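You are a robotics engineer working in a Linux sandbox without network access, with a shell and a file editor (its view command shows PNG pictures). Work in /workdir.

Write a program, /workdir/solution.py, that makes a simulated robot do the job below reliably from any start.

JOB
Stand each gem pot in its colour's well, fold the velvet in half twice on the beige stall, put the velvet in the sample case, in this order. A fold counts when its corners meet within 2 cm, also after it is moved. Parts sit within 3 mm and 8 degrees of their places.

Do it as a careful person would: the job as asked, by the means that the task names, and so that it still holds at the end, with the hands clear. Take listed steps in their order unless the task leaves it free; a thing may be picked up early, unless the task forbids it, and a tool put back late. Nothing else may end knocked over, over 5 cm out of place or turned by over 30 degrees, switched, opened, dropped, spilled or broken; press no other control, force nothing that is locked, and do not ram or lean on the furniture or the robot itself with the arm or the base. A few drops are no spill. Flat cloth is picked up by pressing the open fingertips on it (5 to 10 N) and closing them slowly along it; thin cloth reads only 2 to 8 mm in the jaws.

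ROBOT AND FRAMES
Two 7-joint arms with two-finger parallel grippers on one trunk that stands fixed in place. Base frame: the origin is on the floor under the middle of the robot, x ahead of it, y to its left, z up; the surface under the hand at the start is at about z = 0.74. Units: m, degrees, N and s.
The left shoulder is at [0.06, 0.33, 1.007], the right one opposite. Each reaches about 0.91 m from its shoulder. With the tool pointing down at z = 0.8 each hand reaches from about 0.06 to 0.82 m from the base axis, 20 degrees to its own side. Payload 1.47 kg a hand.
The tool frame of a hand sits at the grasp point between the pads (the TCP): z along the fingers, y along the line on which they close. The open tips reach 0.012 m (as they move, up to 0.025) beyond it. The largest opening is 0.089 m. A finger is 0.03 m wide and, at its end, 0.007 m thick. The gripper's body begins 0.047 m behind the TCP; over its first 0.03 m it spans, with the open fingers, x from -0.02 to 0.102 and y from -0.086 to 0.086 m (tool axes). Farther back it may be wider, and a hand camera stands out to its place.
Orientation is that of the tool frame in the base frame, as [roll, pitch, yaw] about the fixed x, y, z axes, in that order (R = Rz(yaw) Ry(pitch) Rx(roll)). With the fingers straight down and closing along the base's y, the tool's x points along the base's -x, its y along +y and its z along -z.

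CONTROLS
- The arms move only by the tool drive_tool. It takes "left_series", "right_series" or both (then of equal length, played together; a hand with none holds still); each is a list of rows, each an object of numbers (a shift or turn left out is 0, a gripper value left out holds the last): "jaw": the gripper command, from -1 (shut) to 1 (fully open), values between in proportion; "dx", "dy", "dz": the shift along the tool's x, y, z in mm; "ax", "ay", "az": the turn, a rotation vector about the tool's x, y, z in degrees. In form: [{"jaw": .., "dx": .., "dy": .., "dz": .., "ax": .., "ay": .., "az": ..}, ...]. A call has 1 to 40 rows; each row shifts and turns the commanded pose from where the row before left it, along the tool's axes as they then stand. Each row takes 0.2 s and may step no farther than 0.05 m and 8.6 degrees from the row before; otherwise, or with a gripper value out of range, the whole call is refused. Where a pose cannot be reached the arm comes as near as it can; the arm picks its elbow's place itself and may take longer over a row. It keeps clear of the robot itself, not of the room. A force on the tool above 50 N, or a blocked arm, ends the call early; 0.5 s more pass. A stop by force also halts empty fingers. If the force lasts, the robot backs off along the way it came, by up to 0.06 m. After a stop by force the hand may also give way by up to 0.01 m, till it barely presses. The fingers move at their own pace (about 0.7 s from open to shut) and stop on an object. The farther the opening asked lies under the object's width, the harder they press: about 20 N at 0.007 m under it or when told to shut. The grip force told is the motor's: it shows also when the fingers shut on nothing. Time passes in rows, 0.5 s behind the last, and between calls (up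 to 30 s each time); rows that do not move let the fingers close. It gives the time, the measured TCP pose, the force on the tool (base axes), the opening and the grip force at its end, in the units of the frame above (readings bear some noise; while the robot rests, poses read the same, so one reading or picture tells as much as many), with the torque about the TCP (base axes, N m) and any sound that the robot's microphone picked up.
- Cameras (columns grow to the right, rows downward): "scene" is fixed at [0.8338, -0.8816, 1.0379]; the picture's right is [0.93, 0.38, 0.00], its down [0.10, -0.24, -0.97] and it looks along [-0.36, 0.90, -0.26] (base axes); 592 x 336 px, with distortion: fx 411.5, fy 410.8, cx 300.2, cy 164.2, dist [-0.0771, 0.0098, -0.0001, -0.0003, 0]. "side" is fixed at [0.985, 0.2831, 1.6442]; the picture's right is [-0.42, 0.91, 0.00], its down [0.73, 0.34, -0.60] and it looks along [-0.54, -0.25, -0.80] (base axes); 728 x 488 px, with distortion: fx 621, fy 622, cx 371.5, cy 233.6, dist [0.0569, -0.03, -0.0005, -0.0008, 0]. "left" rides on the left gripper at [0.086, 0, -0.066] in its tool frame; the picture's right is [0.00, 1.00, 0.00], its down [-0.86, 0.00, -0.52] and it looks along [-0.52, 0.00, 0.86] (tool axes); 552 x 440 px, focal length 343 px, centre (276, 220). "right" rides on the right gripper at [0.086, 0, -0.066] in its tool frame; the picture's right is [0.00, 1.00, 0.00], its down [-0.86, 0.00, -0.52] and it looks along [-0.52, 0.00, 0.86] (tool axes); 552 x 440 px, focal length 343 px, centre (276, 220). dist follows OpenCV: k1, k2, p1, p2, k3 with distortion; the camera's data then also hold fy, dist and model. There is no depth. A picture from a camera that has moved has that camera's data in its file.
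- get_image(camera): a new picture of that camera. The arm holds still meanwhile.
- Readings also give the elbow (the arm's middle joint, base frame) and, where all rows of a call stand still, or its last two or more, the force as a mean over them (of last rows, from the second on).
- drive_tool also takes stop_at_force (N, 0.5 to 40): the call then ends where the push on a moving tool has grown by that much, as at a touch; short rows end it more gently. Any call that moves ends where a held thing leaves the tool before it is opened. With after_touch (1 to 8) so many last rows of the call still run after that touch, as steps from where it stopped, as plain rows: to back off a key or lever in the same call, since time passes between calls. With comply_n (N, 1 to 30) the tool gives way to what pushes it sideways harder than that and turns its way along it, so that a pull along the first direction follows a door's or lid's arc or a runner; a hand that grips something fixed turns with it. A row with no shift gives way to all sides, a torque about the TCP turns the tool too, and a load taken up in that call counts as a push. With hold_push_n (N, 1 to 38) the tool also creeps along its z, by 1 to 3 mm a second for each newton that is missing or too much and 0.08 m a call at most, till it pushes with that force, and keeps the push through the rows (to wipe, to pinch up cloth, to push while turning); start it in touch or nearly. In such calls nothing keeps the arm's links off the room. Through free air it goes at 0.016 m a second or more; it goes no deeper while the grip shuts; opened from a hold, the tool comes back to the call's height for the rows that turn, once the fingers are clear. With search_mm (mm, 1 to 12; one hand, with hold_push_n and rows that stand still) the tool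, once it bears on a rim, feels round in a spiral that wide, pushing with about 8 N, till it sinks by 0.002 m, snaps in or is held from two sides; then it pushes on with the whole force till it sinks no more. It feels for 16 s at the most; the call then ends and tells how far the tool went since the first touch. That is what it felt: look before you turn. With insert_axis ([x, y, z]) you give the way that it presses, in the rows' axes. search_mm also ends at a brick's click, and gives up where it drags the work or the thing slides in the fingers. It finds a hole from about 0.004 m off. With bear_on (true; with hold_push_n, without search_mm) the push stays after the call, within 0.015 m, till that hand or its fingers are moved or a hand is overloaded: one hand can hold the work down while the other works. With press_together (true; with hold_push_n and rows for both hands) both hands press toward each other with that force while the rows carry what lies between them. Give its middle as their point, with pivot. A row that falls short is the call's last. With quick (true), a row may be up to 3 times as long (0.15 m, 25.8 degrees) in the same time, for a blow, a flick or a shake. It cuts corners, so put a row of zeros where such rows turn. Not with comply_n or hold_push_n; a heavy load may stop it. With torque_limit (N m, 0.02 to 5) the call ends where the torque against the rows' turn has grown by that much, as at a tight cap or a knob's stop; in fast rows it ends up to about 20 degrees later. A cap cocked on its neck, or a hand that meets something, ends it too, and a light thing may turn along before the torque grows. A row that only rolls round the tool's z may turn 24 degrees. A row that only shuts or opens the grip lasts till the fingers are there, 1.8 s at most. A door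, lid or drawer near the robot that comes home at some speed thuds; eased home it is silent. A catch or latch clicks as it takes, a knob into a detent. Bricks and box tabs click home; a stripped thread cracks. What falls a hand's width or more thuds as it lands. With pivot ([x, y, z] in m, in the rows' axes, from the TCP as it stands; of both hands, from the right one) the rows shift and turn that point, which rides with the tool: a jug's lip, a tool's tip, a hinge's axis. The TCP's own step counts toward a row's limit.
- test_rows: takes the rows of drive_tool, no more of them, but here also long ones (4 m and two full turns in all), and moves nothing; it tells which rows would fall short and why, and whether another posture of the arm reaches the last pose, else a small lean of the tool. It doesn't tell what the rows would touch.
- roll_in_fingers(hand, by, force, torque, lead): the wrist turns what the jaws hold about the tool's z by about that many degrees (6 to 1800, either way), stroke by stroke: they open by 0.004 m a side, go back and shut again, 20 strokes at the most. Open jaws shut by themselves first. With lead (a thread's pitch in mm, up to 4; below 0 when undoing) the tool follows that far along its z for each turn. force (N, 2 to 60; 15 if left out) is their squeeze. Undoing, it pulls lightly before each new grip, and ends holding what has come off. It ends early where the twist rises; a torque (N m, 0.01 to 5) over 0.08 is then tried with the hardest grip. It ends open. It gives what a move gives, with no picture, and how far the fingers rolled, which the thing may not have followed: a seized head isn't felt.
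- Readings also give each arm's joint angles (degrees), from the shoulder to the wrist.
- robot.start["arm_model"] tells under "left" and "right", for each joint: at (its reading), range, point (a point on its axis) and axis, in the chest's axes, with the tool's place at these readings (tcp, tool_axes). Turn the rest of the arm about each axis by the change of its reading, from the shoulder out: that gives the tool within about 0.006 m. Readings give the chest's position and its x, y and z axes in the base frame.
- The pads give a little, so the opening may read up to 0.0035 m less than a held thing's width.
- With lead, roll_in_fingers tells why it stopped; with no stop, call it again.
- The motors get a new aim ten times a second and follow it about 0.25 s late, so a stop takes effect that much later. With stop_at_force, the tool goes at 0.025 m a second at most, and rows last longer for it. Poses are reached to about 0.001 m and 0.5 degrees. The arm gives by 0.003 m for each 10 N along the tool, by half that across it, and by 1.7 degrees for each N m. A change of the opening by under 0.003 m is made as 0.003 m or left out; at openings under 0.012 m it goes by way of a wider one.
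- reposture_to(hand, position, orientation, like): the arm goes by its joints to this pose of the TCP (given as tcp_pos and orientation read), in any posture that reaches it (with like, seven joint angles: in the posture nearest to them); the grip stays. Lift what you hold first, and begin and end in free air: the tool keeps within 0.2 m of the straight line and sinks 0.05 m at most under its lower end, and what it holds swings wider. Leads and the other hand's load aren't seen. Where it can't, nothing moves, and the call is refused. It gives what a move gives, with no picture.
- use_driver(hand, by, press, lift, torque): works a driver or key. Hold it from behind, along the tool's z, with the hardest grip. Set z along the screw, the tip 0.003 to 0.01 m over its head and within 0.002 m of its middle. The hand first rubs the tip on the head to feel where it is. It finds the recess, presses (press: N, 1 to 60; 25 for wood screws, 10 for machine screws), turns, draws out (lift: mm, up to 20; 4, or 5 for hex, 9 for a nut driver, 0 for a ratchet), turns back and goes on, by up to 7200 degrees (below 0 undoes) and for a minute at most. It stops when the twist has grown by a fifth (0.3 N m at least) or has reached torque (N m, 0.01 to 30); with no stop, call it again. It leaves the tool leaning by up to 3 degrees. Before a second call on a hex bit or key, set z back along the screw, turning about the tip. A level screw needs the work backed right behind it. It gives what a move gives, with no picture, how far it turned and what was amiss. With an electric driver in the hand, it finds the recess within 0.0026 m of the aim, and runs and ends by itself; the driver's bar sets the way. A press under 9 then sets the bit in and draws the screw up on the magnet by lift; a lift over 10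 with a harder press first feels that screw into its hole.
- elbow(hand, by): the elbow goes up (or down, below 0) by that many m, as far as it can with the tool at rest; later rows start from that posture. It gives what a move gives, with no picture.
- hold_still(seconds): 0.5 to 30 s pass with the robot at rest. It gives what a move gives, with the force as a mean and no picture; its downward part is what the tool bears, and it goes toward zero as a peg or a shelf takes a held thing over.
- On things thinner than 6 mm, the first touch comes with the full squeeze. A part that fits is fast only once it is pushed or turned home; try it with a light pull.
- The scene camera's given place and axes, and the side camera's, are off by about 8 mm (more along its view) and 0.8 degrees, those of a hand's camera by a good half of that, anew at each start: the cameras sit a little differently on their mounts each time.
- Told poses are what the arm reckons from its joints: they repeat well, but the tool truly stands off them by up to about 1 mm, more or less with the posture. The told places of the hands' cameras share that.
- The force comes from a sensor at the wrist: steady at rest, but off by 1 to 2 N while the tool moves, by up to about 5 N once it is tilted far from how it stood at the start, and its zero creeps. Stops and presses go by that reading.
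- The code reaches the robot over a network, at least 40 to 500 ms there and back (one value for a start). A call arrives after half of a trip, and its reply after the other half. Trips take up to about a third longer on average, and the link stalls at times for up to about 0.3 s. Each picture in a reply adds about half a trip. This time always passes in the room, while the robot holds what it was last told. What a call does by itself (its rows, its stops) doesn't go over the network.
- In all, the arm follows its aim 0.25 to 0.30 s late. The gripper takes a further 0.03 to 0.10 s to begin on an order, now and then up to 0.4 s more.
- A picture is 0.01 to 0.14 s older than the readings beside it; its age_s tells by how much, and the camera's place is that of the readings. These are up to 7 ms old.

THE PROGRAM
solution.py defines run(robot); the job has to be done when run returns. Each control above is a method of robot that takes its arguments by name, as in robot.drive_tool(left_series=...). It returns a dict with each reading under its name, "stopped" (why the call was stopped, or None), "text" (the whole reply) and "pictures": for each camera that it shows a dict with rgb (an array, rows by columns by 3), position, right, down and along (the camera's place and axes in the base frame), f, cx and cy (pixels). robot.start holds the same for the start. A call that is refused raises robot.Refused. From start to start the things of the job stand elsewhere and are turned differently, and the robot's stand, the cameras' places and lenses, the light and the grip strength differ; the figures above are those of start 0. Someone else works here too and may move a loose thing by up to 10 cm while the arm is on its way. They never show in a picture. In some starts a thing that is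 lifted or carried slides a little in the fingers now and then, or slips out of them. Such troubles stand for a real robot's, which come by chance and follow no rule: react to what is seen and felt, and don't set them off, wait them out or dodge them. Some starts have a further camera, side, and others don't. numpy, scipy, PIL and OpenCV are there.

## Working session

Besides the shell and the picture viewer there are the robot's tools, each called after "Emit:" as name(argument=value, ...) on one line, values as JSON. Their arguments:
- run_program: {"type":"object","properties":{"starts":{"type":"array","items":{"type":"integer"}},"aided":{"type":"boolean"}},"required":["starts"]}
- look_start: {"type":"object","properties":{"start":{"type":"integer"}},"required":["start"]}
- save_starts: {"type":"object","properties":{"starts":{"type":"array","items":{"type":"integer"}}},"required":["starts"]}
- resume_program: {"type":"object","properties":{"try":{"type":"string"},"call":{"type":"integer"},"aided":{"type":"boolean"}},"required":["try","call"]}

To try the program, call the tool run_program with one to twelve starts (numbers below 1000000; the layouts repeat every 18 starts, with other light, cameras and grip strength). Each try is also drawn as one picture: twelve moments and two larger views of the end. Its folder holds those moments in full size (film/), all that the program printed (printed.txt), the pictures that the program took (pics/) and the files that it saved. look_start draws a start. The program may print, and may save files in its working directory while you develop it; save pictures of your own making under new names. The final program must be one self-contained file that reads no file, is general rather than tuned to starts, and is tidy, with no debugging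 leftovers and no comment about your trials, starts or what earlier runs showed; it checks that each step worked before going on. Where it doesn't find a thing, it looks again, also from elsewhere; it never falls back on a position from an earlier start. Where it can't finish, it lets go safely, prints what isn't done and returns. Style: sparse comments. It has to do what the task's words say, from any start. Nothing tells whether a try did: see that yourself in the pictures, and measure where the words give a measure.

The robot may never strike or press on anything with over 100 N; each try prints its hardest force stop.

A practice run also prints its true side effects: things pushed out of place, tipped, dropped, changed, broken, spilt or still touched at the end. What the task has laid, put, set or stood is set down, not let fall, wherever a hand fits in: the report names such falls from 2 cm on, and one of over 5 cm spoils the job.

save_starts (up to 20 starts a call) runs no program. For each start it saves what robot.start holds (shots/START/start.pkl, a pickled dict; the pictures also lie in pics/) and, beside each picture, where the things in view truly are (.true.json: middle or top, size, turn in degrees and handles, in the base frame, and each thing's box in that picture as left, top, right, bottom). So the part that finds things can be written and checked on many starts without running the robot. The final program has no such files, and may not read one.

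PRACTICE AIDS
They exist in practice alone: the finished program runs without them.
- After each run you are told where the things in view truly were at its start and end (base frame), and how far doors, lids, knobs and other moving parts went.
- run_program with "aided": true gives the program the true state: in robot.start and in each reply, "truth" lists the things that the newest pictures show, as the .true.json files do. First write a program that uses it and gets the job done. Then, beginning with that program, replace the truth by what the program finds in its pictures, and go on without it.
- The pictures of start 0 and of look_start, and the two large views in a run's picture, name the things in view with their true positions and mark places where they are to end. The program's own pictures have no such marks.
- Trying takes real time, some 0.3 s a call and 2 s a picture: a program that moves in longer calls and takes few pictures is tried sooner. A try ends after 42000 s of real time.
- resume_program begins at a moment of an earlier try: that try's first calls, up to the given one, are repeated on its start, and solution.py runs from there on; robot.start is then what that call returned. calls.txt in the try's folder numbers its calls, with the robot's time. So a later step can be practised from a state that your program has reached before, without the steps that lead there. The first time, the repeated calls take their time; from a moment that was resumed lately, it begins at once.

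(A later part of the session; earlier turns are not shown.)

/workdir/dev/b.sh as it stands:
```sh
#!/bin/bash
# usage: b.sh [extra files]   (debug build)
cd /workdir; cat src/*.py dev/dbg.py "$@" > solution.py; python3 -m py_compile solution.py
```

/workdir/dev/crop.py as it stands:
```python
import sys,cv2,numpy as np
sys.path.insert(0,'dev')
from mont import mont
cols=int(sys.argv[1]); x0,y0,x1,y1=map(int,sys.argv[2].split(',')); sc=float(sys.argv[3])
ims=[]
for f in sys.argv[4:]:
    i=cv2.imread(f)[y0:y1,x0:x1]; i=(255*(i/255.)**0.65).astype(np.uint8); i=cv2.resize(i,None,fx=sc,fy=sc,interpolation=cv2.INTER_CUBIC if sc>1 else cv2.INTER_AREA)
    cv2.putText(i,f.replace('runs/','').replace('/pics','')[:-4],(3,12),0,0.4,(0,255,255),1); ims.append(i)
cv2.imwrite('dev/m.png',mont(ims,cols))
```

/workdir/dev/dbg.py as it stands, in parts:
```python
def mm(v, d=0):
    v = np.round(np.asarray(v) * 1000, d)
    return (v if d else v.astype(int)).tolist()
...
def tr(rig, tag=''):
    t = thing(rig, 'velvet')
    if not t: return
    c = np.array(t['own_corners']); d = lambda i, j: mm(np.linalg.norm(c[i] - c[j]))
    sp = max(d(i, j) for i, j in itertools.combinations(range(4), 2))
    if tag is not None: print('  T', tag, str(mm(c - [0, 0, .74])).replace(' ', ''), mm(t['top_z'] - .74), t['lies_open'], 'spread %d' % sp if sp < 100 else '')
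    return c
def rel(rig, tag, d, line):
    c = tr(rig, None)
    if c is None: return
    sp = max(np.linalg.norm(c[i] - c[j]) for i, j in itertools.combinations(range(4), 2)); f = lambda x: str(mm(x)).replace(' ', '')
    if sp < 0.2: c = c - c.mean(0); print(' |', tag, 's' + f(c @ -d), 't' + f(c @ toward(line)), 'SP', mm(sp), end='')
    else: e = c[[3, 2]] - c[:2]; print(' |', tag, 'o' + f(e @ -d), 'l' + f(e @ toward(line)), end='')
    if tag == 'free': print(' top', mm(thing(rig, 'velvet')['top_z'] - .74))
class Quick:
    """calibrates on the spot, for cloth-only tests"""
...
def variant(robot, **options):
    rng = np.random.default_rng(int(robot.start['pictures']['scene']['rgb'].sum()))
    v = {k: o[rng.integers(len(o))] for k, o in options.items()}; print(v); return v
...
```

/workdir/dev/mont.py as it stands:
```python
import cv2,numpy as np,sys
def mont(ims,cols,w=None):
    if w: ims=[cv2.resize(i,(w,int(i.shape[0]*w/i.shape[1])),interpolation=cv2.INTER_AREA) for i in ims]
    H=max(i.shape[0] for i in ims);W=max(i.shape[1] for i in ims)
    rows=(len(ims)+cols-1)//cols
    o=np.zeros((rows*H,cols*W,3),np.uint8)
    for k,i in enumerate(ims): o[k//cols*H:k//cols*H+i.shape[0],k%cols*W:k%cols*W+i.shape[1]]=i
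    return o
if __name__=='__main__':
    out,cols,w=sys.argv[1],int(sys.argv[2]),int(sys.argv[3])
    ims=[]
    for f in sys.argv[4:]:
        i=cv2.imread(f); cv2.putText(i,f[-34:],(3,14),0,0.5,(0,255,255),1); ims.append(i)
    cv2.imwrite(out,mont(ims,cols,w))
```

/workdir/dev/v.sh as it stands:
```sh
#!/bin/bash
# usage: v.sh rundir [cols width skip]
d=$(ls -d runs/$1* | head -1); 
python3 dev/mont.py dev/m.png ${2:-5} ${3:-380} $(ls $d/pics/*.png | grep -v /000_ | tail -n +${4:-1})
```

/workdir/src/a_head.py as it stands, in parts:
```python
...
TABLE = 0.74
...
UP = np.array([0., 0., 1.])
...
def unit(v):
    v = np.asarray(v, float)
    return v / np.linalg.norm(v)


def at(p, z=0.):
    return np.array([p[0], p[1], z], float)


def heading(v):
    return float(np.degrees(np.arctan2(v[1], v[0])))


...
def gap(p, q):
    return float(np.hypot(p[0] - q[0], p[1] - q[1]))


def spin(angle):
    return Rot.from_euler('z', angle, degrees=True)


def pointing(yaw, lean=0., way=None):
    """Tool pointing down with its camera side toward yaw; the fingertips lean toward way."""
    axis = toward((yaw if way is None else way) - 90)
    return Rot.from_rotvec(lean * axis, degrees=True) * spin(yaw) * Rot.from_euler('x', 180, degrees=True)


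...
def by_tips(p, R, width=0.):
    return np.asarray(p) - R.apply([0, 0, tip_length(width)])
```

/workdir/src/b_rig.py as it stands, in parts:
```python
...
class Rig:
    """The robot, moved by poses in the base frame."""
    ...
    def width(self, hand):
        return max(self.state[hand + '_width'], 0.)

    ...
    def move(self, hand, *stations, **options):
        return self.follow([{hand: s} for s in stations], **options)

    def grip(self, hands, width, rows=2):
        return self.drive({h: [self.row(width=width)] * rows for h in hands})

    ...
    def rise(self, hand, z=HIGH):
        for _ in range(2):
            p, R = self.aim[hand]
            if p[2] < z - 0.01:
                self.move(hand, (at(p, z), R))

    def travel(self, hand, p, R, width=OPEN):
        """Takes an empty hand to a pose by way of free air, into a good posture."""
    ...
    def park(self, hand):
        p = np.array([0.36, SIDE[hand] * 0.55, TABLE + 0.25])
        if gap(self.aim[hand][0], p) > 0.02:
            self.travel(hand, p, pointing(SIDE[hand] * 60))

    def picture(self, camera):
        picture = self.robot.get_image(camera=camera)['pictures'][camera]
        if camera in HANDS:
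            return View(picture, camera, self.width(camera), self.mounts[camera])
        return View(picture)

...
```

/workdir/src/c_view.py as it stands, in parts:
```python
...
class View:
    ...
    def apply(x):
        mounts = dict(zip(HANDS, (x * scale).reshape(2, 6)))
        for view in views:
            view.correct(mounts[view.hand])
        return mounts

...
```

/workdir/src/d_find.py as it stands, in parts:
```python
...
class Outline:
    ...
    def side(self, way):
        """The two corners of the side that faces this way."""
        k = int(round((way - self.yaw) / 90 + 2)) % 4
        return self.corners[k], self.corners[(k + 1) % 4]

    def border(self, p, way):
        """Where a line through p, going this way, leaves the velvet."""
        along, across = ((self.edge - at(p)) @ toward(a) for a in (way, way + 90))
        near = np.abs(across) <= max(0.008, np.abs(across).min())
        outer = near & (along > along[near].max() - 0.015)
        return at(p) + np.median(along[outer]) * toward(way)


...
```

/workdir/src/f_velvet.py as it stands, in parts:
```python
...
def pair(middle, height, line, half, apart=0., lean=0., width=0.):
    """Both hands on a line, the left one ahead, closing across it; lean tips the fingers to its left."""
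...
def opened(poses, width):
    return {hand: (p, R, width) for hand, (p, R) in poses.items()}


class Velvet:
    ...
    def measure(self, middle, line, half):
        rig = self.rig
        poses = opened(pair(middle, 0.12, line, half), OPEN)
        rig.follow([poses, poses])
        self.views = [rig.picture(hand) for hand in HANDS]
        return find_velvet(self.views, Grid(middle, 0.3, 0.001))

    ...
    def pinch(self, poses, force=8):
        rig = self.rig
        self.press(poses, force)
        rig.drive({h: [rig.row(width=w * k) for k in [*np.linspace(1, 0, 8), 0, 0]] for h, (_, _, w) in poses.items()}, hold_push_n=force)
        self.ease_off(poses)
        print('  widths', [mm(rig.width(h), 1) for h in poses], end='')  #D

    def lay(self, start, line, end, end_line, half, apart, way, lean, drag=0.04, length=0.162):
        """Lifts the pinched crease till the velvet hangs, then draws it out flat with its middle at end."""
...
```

```bash
cd /workdir && grep -h -A3 bracelet shots/6/pics/*.true.json shots/12/pics/*.true.json | head -c 600; echo; cat > dev/v1.py <<'E'
def framed(x, z):
    return Rot.from_matrix(np.array([x, np.cross(z, x), z]).T)
def first_fold(rig, V, c, end=95):
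    A, B, C, D = tr(rig, None); mid = at((A + C) / 2); line = heading(A - B)
    for h, (p, R) in pair(mid, 0.12, line, 0.13).items(): rig.travel(h, p, R)
    o = V.measure(mid, line, 0.13)
    l, r = (o.border(np.mean(o.side(a), 0), a) for a in (line, line + 180)); line = heading(l - r); half = gap(l, r) / 2 - 0.016
    V.pinch(opened(pair((l + r) / 2, 0, line, half, width=0.04), 0.04))
    V.lay((l + r) / 2, line, c, end, half, 0, -1, 30)
def shots(rig, *cams):
    for c in cams: rig.picture(c)
def intool(rig, hand, tag):
    c = tr(rig, None); p, R = rig.pose(hand)
    print('  ', tag, 'A,D in tool', mm(R.inv().apply(c[[0, 3]] - p)), 'w', mm(rig.width(hand), 1))
def present(rig, V, o, n=0.025, w=0.04, H=0.14, tilt=45, lean=15):
    m1, m2 = o.side(180); u = unit(m2 - m1); v = np.cross(UP, u)
    edge = o.border(m1 + n * u + 0.03 * v, heading(-v))
    R = pointing(heading(u)); spot = edge + (w / 2 - 0.004) * v
    rig.park('left')
    print('travel', rig.travel('right', at(spot, TABLE + 0.08), R, w))
    V.pinch({'right': (by_tips(at(spot, TABLE), R, w), R, w)}); shots(rig, 'right')
    d, e = unit(u + v), unit(v - u); a, t = np.radians([lean, tilt]); down = -UP * np.cos(a) + d * np.sin(a)
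    z, x = np.sin(t) * e + np.cos(t) * down, -np.cos(t) * e + np.sin(t) * down
    top = at(m1 + 0.55 * H * d, TABLE + H); RV = framed(x, z)
    pose = top + n * x + 0.008 * z, RV
    rig.move('right', (at(spot + 0.01 * d, TABLE + 0.065), R), pose, pose, step=0.015, turn=5)
    return top, x, z, u, v, m1
E
cat > dev/r8.py <<'E'
def run(robot):
    rig = Rig(robot); V = Velvet(Quick(rig)); c = np.array([0.53, 0.12, 0])
    first_fold(rig, V, c, 100)
    o = V.measure(c, 100, 0.13); tr(rig); print(mm(o.corners))
    top, x, z, u, v, m1 = present(rig, V, o); intool(rig, 'right', 'presented')
    RL = framed(z, x); g = 0.09
    print(rig.travel('left', by_tips(top + g * z - 0.05 * x, RL), RL, 0.07)); shots(rig, 'left', 'right', 'scene', 'side')
    rig.move('left', *[(by_tips(top + g * z + 0.025 * x, RL), RL, w) for w in (0.07, 0.07, 0.04, 0.02, 0, 0)], step=0.015); intool(rig, 'left', 'taken'); shots(rig, 'left', 'right', 'side')
    rig.grip(['right'], 0.03); p, R = rig.aim['right']; rig.move('right', (p - 0.06 * z, R), step=0.02); rig.park('right'); shots(rig, 'left', 'scene', 'side'); intool(rig, 'left', 'alone')
    def hold(s, h, lean, w=0):
        R = pointing(heading(v), lean, heading(u)); return by_tips(at(m1 + g * v + s * u, TABLE + h), R, w), R
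    rig.move('left', hold(0.04, 0.08, 20), hold(-0.08, 0.05, 40), hold(-0.125, 0.012, 50), hold(-0.125, 0.012, 50), step=0.013, turn=5); tr(rig, 'flat'); shots(rig, 'left', 'side')
    s0 = -0.15
    rig.move('left', hold(s0 + 0.16, 0.125, 0), step=0.013, turn=5); tr(rig, 'top'); intool(rig, 'left', 'top'); shots(rig, 'left', 'scene', 'side')
    rig.move('left', hold(s0 + 0.293, 0.014, -50), hold(s0 + 0.293, 0.014, -50), step=0.013, turn=5); tr(rig, 'down'); shots(rig, 'left', 'side')
    rig.move('left', *[(*hold(s0 + 0.293, 0.014 + 0.38 * w, -50, w), w) for w in (0.013, 0.013, 0.025)], hold(s0 + 0.34, 0.04, -50, 0.025), step=0.013); rig.rise('left'); tr(rig, 'free'); shots(rig, 'left', 'side')
E
dev/b.sh dev/v1.py dev/r8.py
```

```text
{"time_s": 0.0, "things": [{"name": "red gem pot", "centre": [0.4, -0.097, 0.757], "size": [0.03, 0.03, 0.034], "yaw": 2.0, "tilt": 0, "foot_top_z": [0.74, 0.773]}, {"name": "yellow gem pot", "centre": [0.428, 0.007, 0.757], "size": [0.03, 0.03, 0.034], "yaw": 117.0, "tilt": 0, "foot_top_z": [0.74, 0.773]}, {"name": "green gem pot", "centre": [0.497, -0.062, 0.757], "size": [0.03, 0.03, 0.034], "yaw": 164.0, "tilt": 0, "foot_top_z": [0.74, 0.773]}, {"name": "blue gem pot", "centre": [0.302, -0.047, 0.757], "size": [0.03, 0.03, 0.034], "yaw": -9.0, "tilt": 0, "foot_top_z": [0.74, 0.773]}, {"nam
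```

Emit:
run_program(starts=[7], aided=true)

```text
start 7: the program ran to its end; ended at 127 s after 70 calls; force stops 0; side effects: none; picture: runs/035_start7/film.png
truly, at the start (base frame, m): red gem pot middle [0.553, -0.074, 0.757], turned -138.0 degrees; yellow gem pot middle [0.466, -0.109, 0.757], turned 13.0 degrees; green gem pot middle [0.491, -0.2, 0.757], turned -8.0 degrees; blue gem pot middle [0.371, -0.101, 0.757], turned 75.0 degrees; black gem pot middle [0.612, -0.198, 0.757], turned -77.0 degrees; velvet middle [0.481, 0.211, 0.74], its own corners [[0.383, 0.426, 0.741], [0.272, 0.122, 0.741], [0.573, 0.006, 0.741], [0.684, 0.309, 0.741]], 100% lying open; beige stall top [0.585, -0.04, 0.74], turned -90.0 degrees; sample case top [0.48, -0.355, 0.746], turned -90.0 degrees; sample case middle [0.448, -0.355, 0.755], turned -90.0 degrees
truly, at the end (base frame, m): red gem pot middle [0.553, -0.074, 0.757], turned -138.0 degrees; yellow gem pot middle [0.466, -0.109, 0.757], turned 13.0 degrees; green gem pot middle [0.491, -0.2, 0.757], turned -8.0 degrees; blue gem pot middle [0.371, -0.101, 0.757], turned 75.0 degrees; black gem pot middle [0.612, -0.198, 0.757], turned -77.0 degrees; velvet middle [0.526, 0.187, 0.746], its own corners [[0.633, 0.126, 0.741], [0.607, 0.118, 0.741], [0.606, 0.116, 0.742], [0.582, 0.125, 0.743]], 27% lying open; beige stall top [0.585, -0.04, 0.74], turned -90.0 degrees; sample case top [0.48, -0.355, 0.746], turned -90.0 degrees; sample case middle [0.448, -0.355, 0.755], turned -90.0 degrees; bracelet roll middle [0.87, -0.04, 0.776], turned -91.0 degrees; bracelet roll middle [0.87, 0.35, 0.776], turned -89.0 degrees
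  widths [1.9, 1.9] | hang o[0,-6] l[-10,-10] | laid o[2,-1] l[-7,-9] | free o[1,-2] l[-8,-9] top 19
  T  [[572,305,1],[637,-11,1],[637,-20,2],[574,297,2]] 19 0.53 
[[435, 265, 0], [482, -50, 0], [637, -19, 0], [571, 305, 0]]
travel True
  widths [2.4]   presented A,D in tool [[-24, 22, 168], [-11, 21, 117]] w 2.4
True
   taken A,D in tool [[86, -18, 1], [38, 0, 14]] w 2.4
   alone A,D in tool [[85, -17, 1], [37, 0, 15]] w 2.4
  T flat [[588,440,12],[607,118,1],[606,116,2],[540,411,24]] 28 0.49 
  T top [[610,257,140],[607,118,1],[606,116,2],[560,263,135]] 149 0.3 
   top A,D in tool [[82, 24, 10], [34, 11, 15]] w 2.4
  T down [[630,123,4],[607,118,1],[606,116,2],[582,130,16]] 30 0.27 spread 50
  T free [[633,126,1],[607,118,1],[606,116,2],[582,125,3]] 24 0.27 spread 51
```

```bash
cd /workdir && ls runs/035_start7/pics/*.png | tr '\n' ' ' | sed 's#runs/035_start7/pics/##g'; dev/v.sh 035 6 330 7
```

```text
000_left.png 000_right.png 000_scene.png 000_side.png 003_left.png 007_left.png 011_right.png 014_right.png 020_left.png 021_right.png 035_left.png 036_right.png 049_right.png 054_left.png 055_right.png 056_scene.png 057_side.png 060_left.png 061_right.png 062_side.png 068_left.png 069_scene.png 070_side.png 073_left.png 074_side.png 076_left.png 077_scene.png 078_side.png 080_left.png 081_side.png 085_left.png 086_side.png 
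```

View /workdir/dev/m.png

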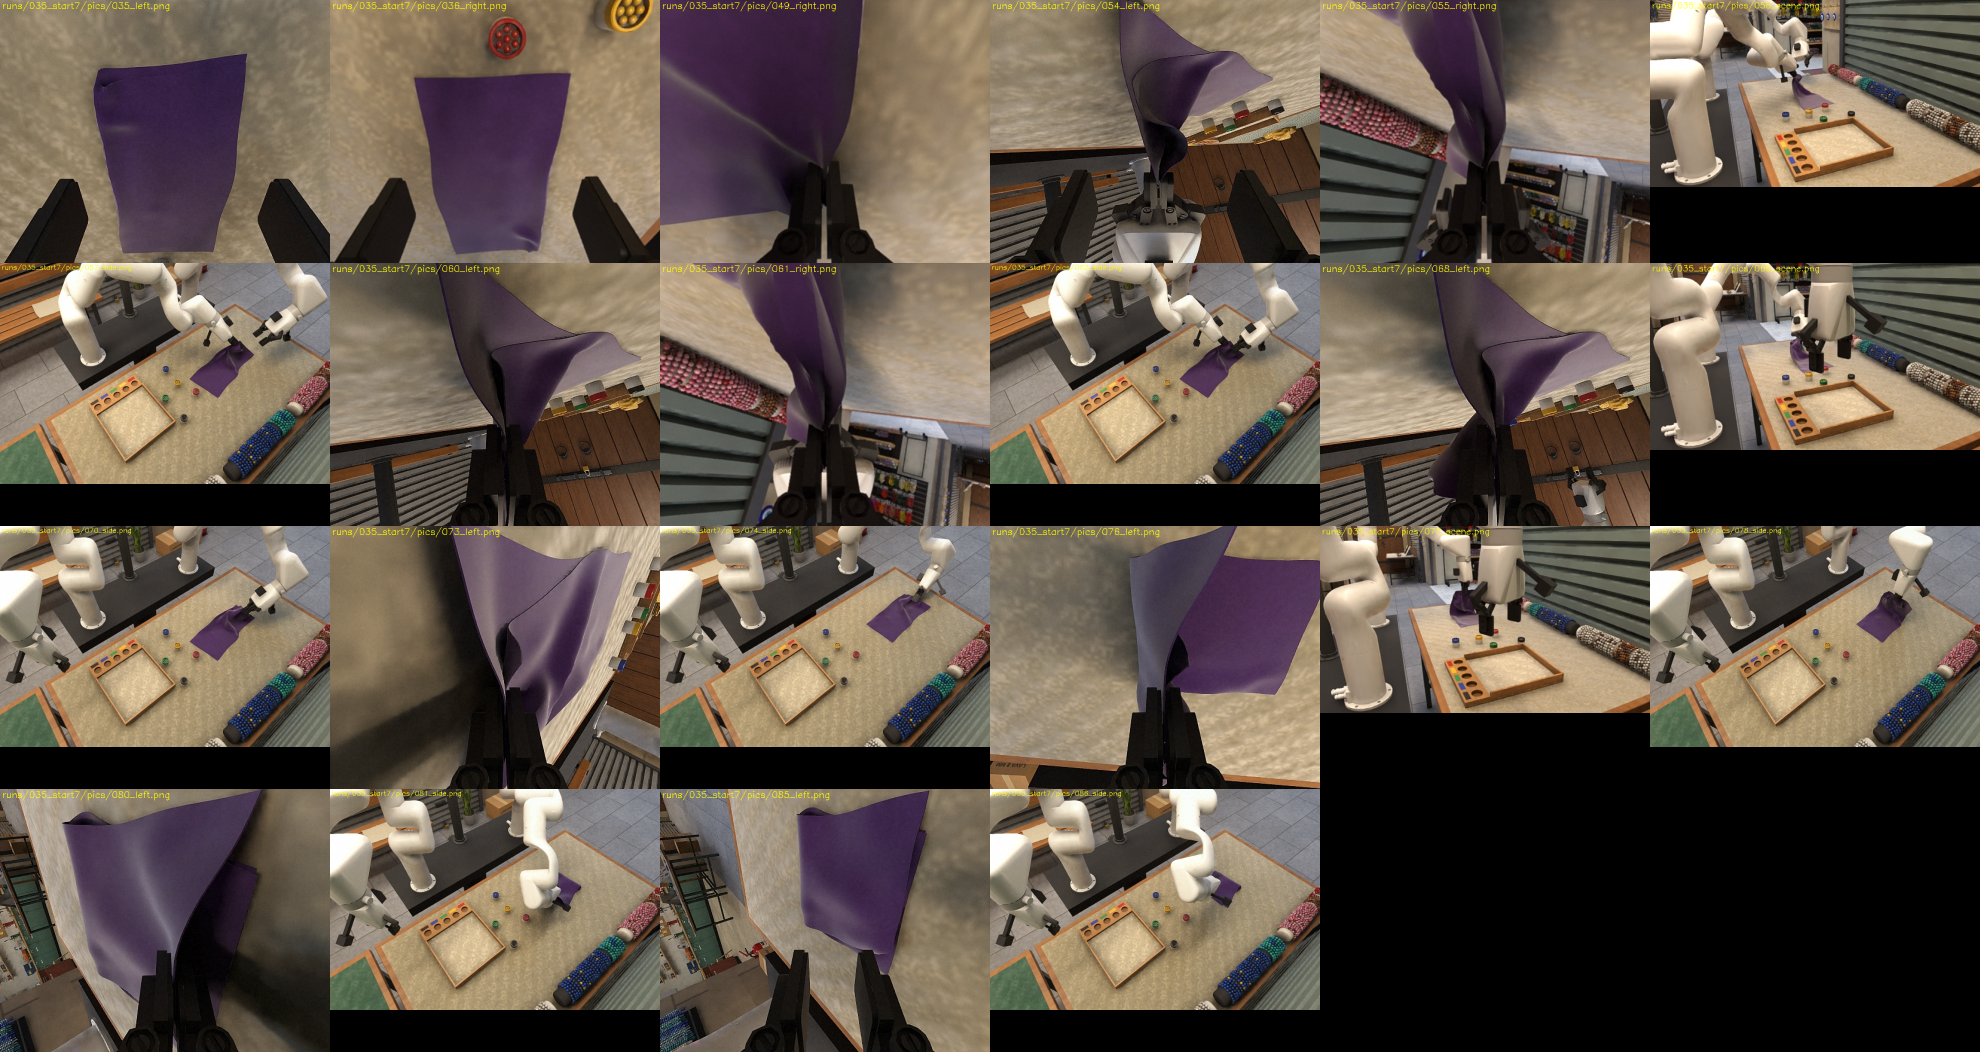

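```bash
cd /workdir && python3 dev/crop.py 4 100,40,452,400 1.2 runs/035_start7/pics/{035_left,036_right,049_right,054_left}.png; sed -n 24,40p runs/035_start7/calls.txt | tr '\n' ';'
```

```text
24 47.8 s drive_tool;25 50.1 s drive_tool;26 51.8 s drive_tool;27 51.9 s get_image;28 52.1 s get_image;29 55.8 s reposture_to;30 58.2 s reposture_to;31 60.2 s drive_tool;32 61.7 s drive_tool;33 62.9 s drive_tool;34 64.8 s drive_tool;35 66.7 s drive_tool;36 75.7 s drive_tool;37 77.2 s drive_tool;38 77.3 s get_image;39 81.5 s drive_tool;40 83.6 s reposture_to;
```

View /workdir/dev/m.png

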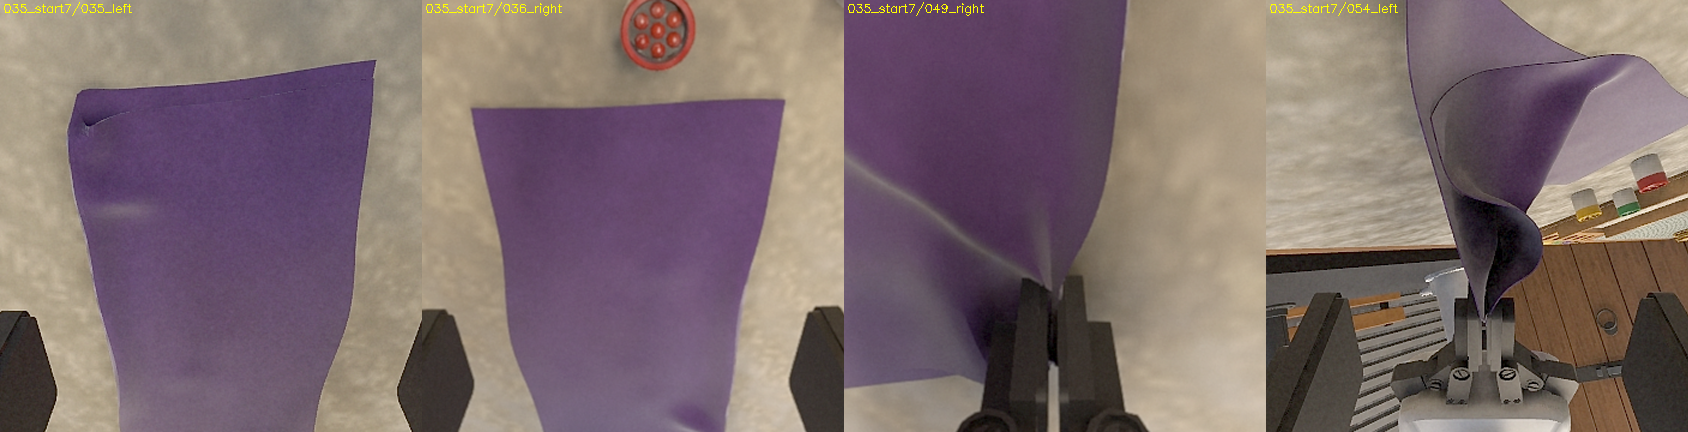

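```bash
cd /workdir && cat > dev/v1.py <<'E'
def framed(x, z):
    return Rot.from_matrix(np.array([x, np.cross(z, x), z]).T)
def first_fold(rig, V, c, end=95):
    A, B, C, D = tr(rig, None); mid = at((A + C) / 2); line = heading(A - B)
    for h, (p, R) in pair(mid, 0.12, line, 0.13).items(): rig.travel(h, p, R)
    o = V.measure(mid, line, 0.13)
    l, r = (o.border(np.mean(o.side(a), 0), a) for a in (line, line + 180)); line = heading(l - r); half = gap(l, r) / 2 - 0.016
    V.pinch(opened(pair((l + r) / 2, 0, line, half, width=0.04), 0.04))
    V.lay((l + r) / 2, line, c, end, half, 0, -1, 30)
def shots(rig, *cams):
    for c in cams:
        if c != 'side' or c in rig.robot.start.get('pictures', {}): rig.picture(c)
def intool(rig, hand, tag):
    c = tr(rig, None); p, R = rig.pose(hand)
    print('  ', tag, str(mm(R.inv().apply(c[[0, 3]] - p))).replace(' ', ''), 'w', mm(rig.width(hand), 1), end='')
def present(rig, V, o, n=0.025, w=0.04, H=0.14, tilt=45, lean=15, inward=(0.05, 0.05), turn=None):
    m1, m2 = o.side(180); u = unit(m2 - m1); v = np.cross(UP, u)
    edge = o.border(m1 + n * u + 0.03 * v, heading(-v))
    R = pointing(heading(u)); spot = edge + (w / 2 - 0.004) * v
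    rig.park('left')
    rig.travel('right', at(spot, TABLE + 0.08), R, w)
    V.pinch({'right': (by_tips(at(spot, TABLE), R, w), R, w)})
    d = spin(-(tilt if turn is None else turn)).apply(v); e = np.cross(UP, d); a, t = np.radians([lean, tilt]); down = -UP * np.cos(a) + d * np.sin(a)
    z, x = np.sin(t) * e + np.cos(t) * down, -np.cos(t) * e + np.sin(t) * down
    top = at(m1 + inward[0] * u + inward[1] * v, TABLE + H); RV = framed(x, z)
    pose = top + n * x - 0.006 * z, RV
    rig.move('right', (at(spot + 0.01 * d, TABLE + 0.065), R), pose, pose, step=0.015, turn=5)
    return top, x, z, u, v, m1
E
cat > dev/r8.py <<'E'
def run(robot):
    rig = Rig(robot); V = Velvet(Quick(rig)); c = np.array([0.53, 0.12, 0])
    k = variant(robot, k=[dict(H=0.19, tilt=25, lean=5, inward=(0.05, 0.05)), dict(H=0.20, tilt=10, lean=0, inward=(0.07, 0.04), turn=30),
                          dict(H=0.125, tilt=25, lean=20, inward=(0.02, 0.02))])['k']
    first_fold(rig, V, c, 100)
    o = V.measure(c, 100, 0.13)
    top, x, z, u, v, m1 = present(rig, V, o, **k); intool(rig, 'right', 'presented')
    grip = Rot.from_euler('y', max(0, 25 - k['tilt']), degrees=True) * spin(180)
    RL = framed(z, x) * grip; g = 0.10 if k['H'] > 0.15 else 0.08
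    print(rig.travel('left', by_tips(top + g * z - 0.05 * x, RL), RL, 0.07), end=''); shots(rig, 'left')
    rig.move('left', *[(by_tips(top + g * z + 0.025 * x, RL), RL, w) for w in (0.07, 0.07, 0.04, 0.02, 0, 0)], step=0.015); intool(rig, 'left', 'taken'); shots(rig, 'left', 'scene')
    rig.grip(['right'], 0.03); p, R = rig.aim['right']; rig.move('right', (p - 0.04 * z + 0.04 * u, R), step=0.02); rig.park('right')
    def hold(s, h, lean, w=0):
        R = pointing(heading(v), lean, heading(u)) * grip; return by_tips(at(m1 + g * v + s * u, TABLE + h), R, w), R
    rig.move('left', hold(0.02, 0.09, 20), hold(-0.08, 0.05, 40), hold(-0.125, 0.012, 50), hold(-0.125, 0.012, 50), step=0.013, turn=5); print(); rel(rig, 'flat', -v, heading(-u)); shots(rig, 'left')
    s0 = -0.15
    rig.move('left', hold(s0 + 0.16, 0.125, 0), hold(s0 + 0.293, 0.014, -50), hold(s0 + 0.293, 0.014, -50), step=0.013, turn=5); rel(rig, 'down', -u, heading(v))
    rig.move('left', *[(*hold(s0 + 0.293, 0.014 + 0.38 * w, -50, w), w) for w in (0.013, 0.013, 0.025)], hold(s0 + 0.34, 0.04, -50, 0.025), step=0.013); rig.rise('left'); rel(rig, 'free', -u, heading(v)); shots(rig, 'left')
E
dev/b.sh dev/v1.py dev/r8.py
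```

```text
(no output)
```

Emit:
run_program(starts=[7,25,43,61,79], aided=true)

```text
start 7: the program ran to its end; ended at 119 s after 54 calls; force stops 0; side effects: none; picture: runs/036_start7/film.png
truly, at the start (base frame, m): red gem pot middle [0.553, -0.074, 0.757], turned -138.0 degrees; yellow gem pot middle [0.466, -0.109, 0.757], turned 13.0 degrees; green gem pot middle [0.491, -0.2, 0.757], turned -8.0 degrees; blue gem pot middle [0.371, -0.101, 0.757], turned 75.0 degrees; black gem pot middle [0.612, -0.198, 0.757], turned -77.0 degrees; velvet middle [0.481, 0.211, 0.74], its own corners [[0.383, 0.426, 0.741], [0.272, 0.122, 0.741], [0.573, 0.006, 0.741], [0.684, 0.309, 0.741]], 100% lying open; beige stall top [0.585, -0.04, 0.74], turned -90.0 degrees; sample case top [0.48, -0.355, 0.746], turned -90.0 degrees; sample case middle [0.448, -0.355, 0.755], turned -90.0 degrees
truly, at the end (base frame, m): red gem pot middle [0.553, -0.074, 0.757], turned -138.0 degrees; yellow gem pot middle [0.466, -0.109, 0.757], turned 13.0 degrees; green gem pot middle [0.491, -0.2, 0.757], turned -8.0 degrees; blue gem pot middle [0.371, -0.101, 0.757], turned 75.0 degrees; black gem pot middle [0.612, -0.198, 0.757], turned -77.0 degrees; velvet middle [0.526, 0.184, 0.744], its own corners [[0.62, 0.103, 0.741], [0.617, 0.143, 0.741], [0.617, 0.139, 0.742], [0.603, 0.102, 0.741]], 28% lying open; beige stall top [0.585, -0.04, 0.74], turned -90.0 degrees; sample case top [0.48, -0.355, 0.746], turned -90.0 degrees; sample case middle [0.448, -0.355, 0.755], turned -90.0 degrees; bracelet roll middle [0.87, -0.04, 0.776], turned -91.0 degrees; bracelet roll middle [0.87, 0.35, 0.776], turned -89.0 degrees
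{'k': {'H': 0.125, 'tilt': 25, 'lean': 20, 'inward': (0.02, 0.02)}}
  widths [1.9, 1.9] | hang o[-4,-6] l[-7,-7] | laid o[1,0] l[-6,-6] | free o[1,0] l[-7,-6] top 16
  widths [1.9]   presented [[-52,-5,166],[-43,-4,154]] w 1.9True   taken [[-80,-5,-28],[-68,-3,-20]] w 1.9
 | flat o[-13,-1] l[-7,-4] | down s[22,-21,-17,15] t[-4,10,9,-15] SP 48 | free s[19,-20,-16,17] t[2,7,6,-15] SP 43 top 28

start 25: the program ran to its end; ended at 119 s after 55 calls; force stops 0; side effects: none; picture: runs/036_start25/film.png
truly, at the start (base frame, m): red gem pot middle [0.553, -0.074, 0.757], turned -138.0 degrees; yellow gem pot middle [0.466, -0.109, 0.757], turned 13.0 degrees; green gem pot middle [0.491, -0.2, 0.757], turned -8.0 degrees; blue gem pot middle [0.371, -0.101, 0.757], turned 75.0 degrees; black gem pot middle [0.612, -0.199, 0.757], turned -77.0 degrees; velvet middle [0.481, 0.211, 0.74], its own corners [[0.383, 0.426, 0.741], [0.272, 0.122, 0.741], [0.573, 0.005, 0.741], [0.684, 0.309, 0.741]], 100% lying open; beige stall top [0.585, -0.04, 0.74], turned -90.0 degrees; sample case top [0.48, -0.355, 0.746], turned -90.0 degrees; sample case middle [0.448, -0.355, 0.755], turned -90.0 degrees
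truly, at the end (base frame, m): red gem pot middle [0.553, -0.074, 0.757], turned -138.0 degrees; yellow gem pot middle [0.466, -0.109, 0.757], turned 13.0 degrees; green gem pot middle [0.491, -0.2, 0.757], turned -8.0 degrees; blue gem pot middle [0.371, -0.101, 0.757], turned 75.0 degrees; black gem pot middle [0.612, -0.199, 0.757], turned -77.0 degrees; velvet middle [0.529, 0.183, 0.744], its own corners [[0.619, 0.1, 0.742], [0.622, 0.145, 0.741], [0.622, 0.141, 0.743], [0.604, 0.098, 0.741]], 29% lying open; beige stall top [0.585, -0.04, 0.74], turned -90.0 degrees; sample case top [0.48, -0.355, 0.746], turned -90.0 degrees; sample case middle [0.448, -0.355, 0.755], turned -90.0 degrees; bracelet roll middle [0.87, -0.04, 0.776], turned -91.0 degrees; bracelet roll middle [0.87, 0.35, 0.776], turned -89.0 degrees
{'k': {'H': 0.125, 'tilt': 25, 'lean': 20, 'inward': (0.02, 0.02)}}
  widths [2.0, 2.0] | hang o[-4,-6] l[-7,-6] | laid o[0,-1] l[-6,-5] | free o[0,-2] l[-6,-6] top 16
  widths [2.0]   presented [[-54,-5,166],[-46,-4,155]] w 2.0True   taken [[-79,-5,-30],[-68,-4,-22]] w 2.0
 | flat o[-12,-1] l[-7,-5] | down s[24,-23,-19,17] t[-7,13,12,-17] SP 55 | free s[21,-23,-19,20] t[-2,9,9,-17] SP 50 top 27

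start 43: the program ran to its end; ended at 129 s after 56 calls; force stops 0; side effects: none; picture: runs/036_start43/film.png
truly, at the start (base frame, m): red gem pot middle [0.553, -0.074, 0.757], turned -138.0 degrees; yellow gem pot middle [0.466, -0.109, 0.757], turned 13.0 degrees; green gem pot middle [0.491, -0.2, 0.757], turned -8.0 degrees; blue gem pot middle [0.371, -0.101, 0.757], turned 75.0 degrees; black gem pot middle [0.612, -0.199, 0.757], turned -77.0 degrees; velvet middle [0.481, 0.211, 0.74], its own corners [[0.383, 0.426, 0.741], [0.272, 0.122, 0.741], [0.573, 0.005, 0.741], [0.684, 0.309, 0.741]], 100% lying open; beige stall top [0.585, -0.04, 0.74], turned -90.0 degrees; sample case top [0.48, -0.355, 0.746], turned -90.0 degrees; sample case middle [0.448, -0.355, 0.755], turned -90.0 degrees
truly, at the end (base frame, m): red gem pot middle [0.553, -0.074, 0.757], turned -138.0 degrees; yellow gem pot middle [0.466, -0.109, 0.757], turned 13.0 degrees; green gem pot middle [0.491, -0.2, 0.757], turned -8.0 degrees; blue gem pot middle [0.371, -0.101, 0.757], turned 75.0 degrees; black gem pot middle [0.612, -0.199, 0.757], turned -77.0 degrees; velvet middle [0.515, 0.185, 0.746], its own corners [[0.616, 0.108, 0.741], [0.601, 0.138, 0.741], [0.601, 0.136, 0.742], [0.586, 0.113, 0.741]], 28% lying open; beige stall top [0.585, -0.04, 0.74], turned -90.0 degrees; sample case top [0.48, -0.355, 0.746], turned -90.0 degrees; sample case middle [0.448, -0.355, 0.755], turned -90.0 degrees; bracelet roll middle [0.87, -0.04, 0.776], turned -91.0 degrees; bracelet roll middle [0.87, 0.35, 0.776], turned -89.0 degrees
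{'k': {'H': 0.2, 'tilt': 10, 'lean': 0, 'inward': (0.07, 0.04), 'turn': 30}}
  widths [2.0, 2.0] | hang o[-5,-5] l[-7,-7] | laid o[-2,0] l[-7,-7] | free o[-1,0] l[-7,-7] top 16
  widths [2.5]   presented [[-40,7,169],[-25,8,141]] w 2.5True   taken [[-72,4,-1],[-40,-1,10]] w 2.0
 | flat o[-28,0] l[-20,-2] | down s[19,-11,-9,2] t[13,2,2,-17] SP 47 | free s[18,-14,-12,8] t[12,3,2,-17] SP 34 top 27

start 61: the program ran to its end; ended at 125 s after 54 calls; force stops 0; side effects: none; picture: runs/036_start61/film.png
truly, at the start (base frame, m): red gem pot middle [0.553, -0.074, 0.757], turned -138.0 degrees; yellow gem pot middle [0.466, -0.109, 0.757], turned 13.0 degrees; green gem pot middle [0.491, -0.2, 0.757], turned -8.0 degrees; blue gem pot middle [0.371, -0.101, 0.757], turned 75.0 degrees; black gem pot middle [0.612, -0.199, 0.757], turned -77.0 degrees; velvet middle [0.481, 0.211, 0.74], its own corners [[0.383, 0.426, 0.741], [0.272, 0.122, 0.741], [0.573, 0.005, 0.741], [0.684, 0.309, 0.741]], 100% lying open; beige stall top [0.585, -0.04, 0.74], turned -90.0 degrees; sample case top [0.48, -0.355, 0.746], turned -90.0 degrees; sample case middle [0.448, -0.355, 0.755], turned -90.0 degrees
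truly, at the end (base frame, m): red gem pot middle [0.553, -0.074, 0.757], turned -138.0 degrees; yellow gem pot middle [0.466, -0.109, 0.757], turned 13.0 degrees; green gem pot middle [0.491, -0.2, 0.757], turned -8.0 degrees; blue gem pot middle [0.371, -0.101, 0.757], turned 75.0 degrees; black gem pot middle [0.612, -0.199, 0.757], turned -77.0 degrees; velvet middle [0.525, 0.199, 0.749], its own corners [[0.622, 0.119, 0.744], [0.611, 0.134, 0.741], [0.609, 0.136, 0.742], [0.581, 0.266, 0.751]], 26% lying open; beige stall top [0.585, -0.04, 0.74], turned -90.0 degrees; sample case top [0.48, -0.355, 0.746], turned -90.0 degrees; sample case middle [0.448, -0.355, 0.755], turned -90.0 degrees; bracelet roll middle [0.87, -0.04, 0.776], turned -91.0 degrees; bracelet roll middle [0.87, 0.35, 0.776], turned -89.0 degrees
{'k': {'H': 0.19, 'tilt': 25, 'lean': 5, 'inward': (0.05, 0.05)}}
  widths [2.0, 2.0] | hang o[-5,-6] l[-7,-6] | laid o[0,-1] l[-6,-6] | free o[0,-1] l[-6,-6] top 16
  widths [2.4]   presented [[-26,-38,169],[6,-29,138]] w 2.0True   taken [[-69,-2,-21],[-35,-40,56]] w 1.7
 | flat o[-8,-2] l[-131,1] | down s[52,27,25,-104] t[5,0,-2,-4] SP 156 | free s[47,30,28,-105] t[8,0,-2,-5] SP 153 top 51

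start 79: the program ran to its end; ended at 126 s after 55 calls; force stops 0; side effects: none; picture: runs/036_start79/film.png
truly, at the start (base frame, m): red gem pot middle [0.553, -0.074, 0.757], turned -138.0 degrees; yellow gem pot middle [0.466, -0.109, 0.757], turned 13.0 degrees; green gem pot middle [0.491, -0.2, 0.757], turned -8.0 degrees; blue gem pot middle [0.371, -0.101, 0.757], turned 75.0 degrees; black gem pot middle [0.612, -0.199, 0.757], turned -77.0 degrees; velvet middle [0.481, 0.211, 0.74], its own corners [[0.383, 0.426, 0.741], [0.272, 0.122, 0.741], [0.573, 0.005, 0.741], [0.684, 0.309, 0.741]], 100% lying open; beige stall top [0.585, -0.04, 0.74], turned -90.0 degrees; sample case top [0.48, -0.355, 0.746], turned -90.0 degrees; sample case middle [0.448, -0.355, 0.755], turned -90.0 degrees
truly, at the end (base frame, m): red gem pot middle [0.553, -0.074, 0.757], turned -138.0 degrees; yellow gem pot middle [0.466, -0.109, 0.757], turned 13.0 degrees; green gem pot middle [0.491, -0.2, 0.757], turned -8.0 degrees; blue gem pot middle [0.371, -0.101, 0.757], turned 75.0 degrees; black gem pot middle [0.612, -0.199, 0.757], turned -77.0 degrees; velvet middle [0.529, 0.192, 0.75], its own corners [[0.591, 0.158, 0.749], [0.612, 0.144, 0.741], [0.609, 0.15, 0.742], [0.578, 0.18, 0.742]], 23% lying open; beige stall top [0.585, -0.04, 0.74], turned -90.0 degrees; sample case top [0.48, -0.355, 0.746], turned -90.0 degrees; sample case middle [0.448, -0.355, 0.755], turned -90.0 degrees; bracelet roll middle [0.87, -0.04, 0.776], turned -91.0 degrees; bracelet roll middle [0.87, 0.35, 0.776], turned -89.0 degrees
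{'k': {'H': 0.19, 'tilt': 25, 'lean': 5, 'inward': (0.05, 0.05)}}
  widths [2.0, 2.0] | hang o[-4,-7] l[-6,-6] | laid o[-1,-2] l[-6,-6] | free o[-1,-2] l[-6,-6] top 16
  widths [2.0]   presented [[-28,58,159],[13,-6,133]] w 2.0True   taken [[-42,31,45],[-29,-10,40]] w 8.5
 | flat o[-29,-2] l[-40,5] | down s[-9,23,17,-31] t[-8,16,14,-21] SP 65 | free s[-1,16,10,-25] t[-6,12,10,-16] SP 50 top 39
```

```bash
cd /workdir && python3 dev/mont.py dev/m.png 5 330 $(for s in 7 43 61; do ls runs/036_start$s/pics/*.png | tail -5; done)
```

```text
(no output)
```

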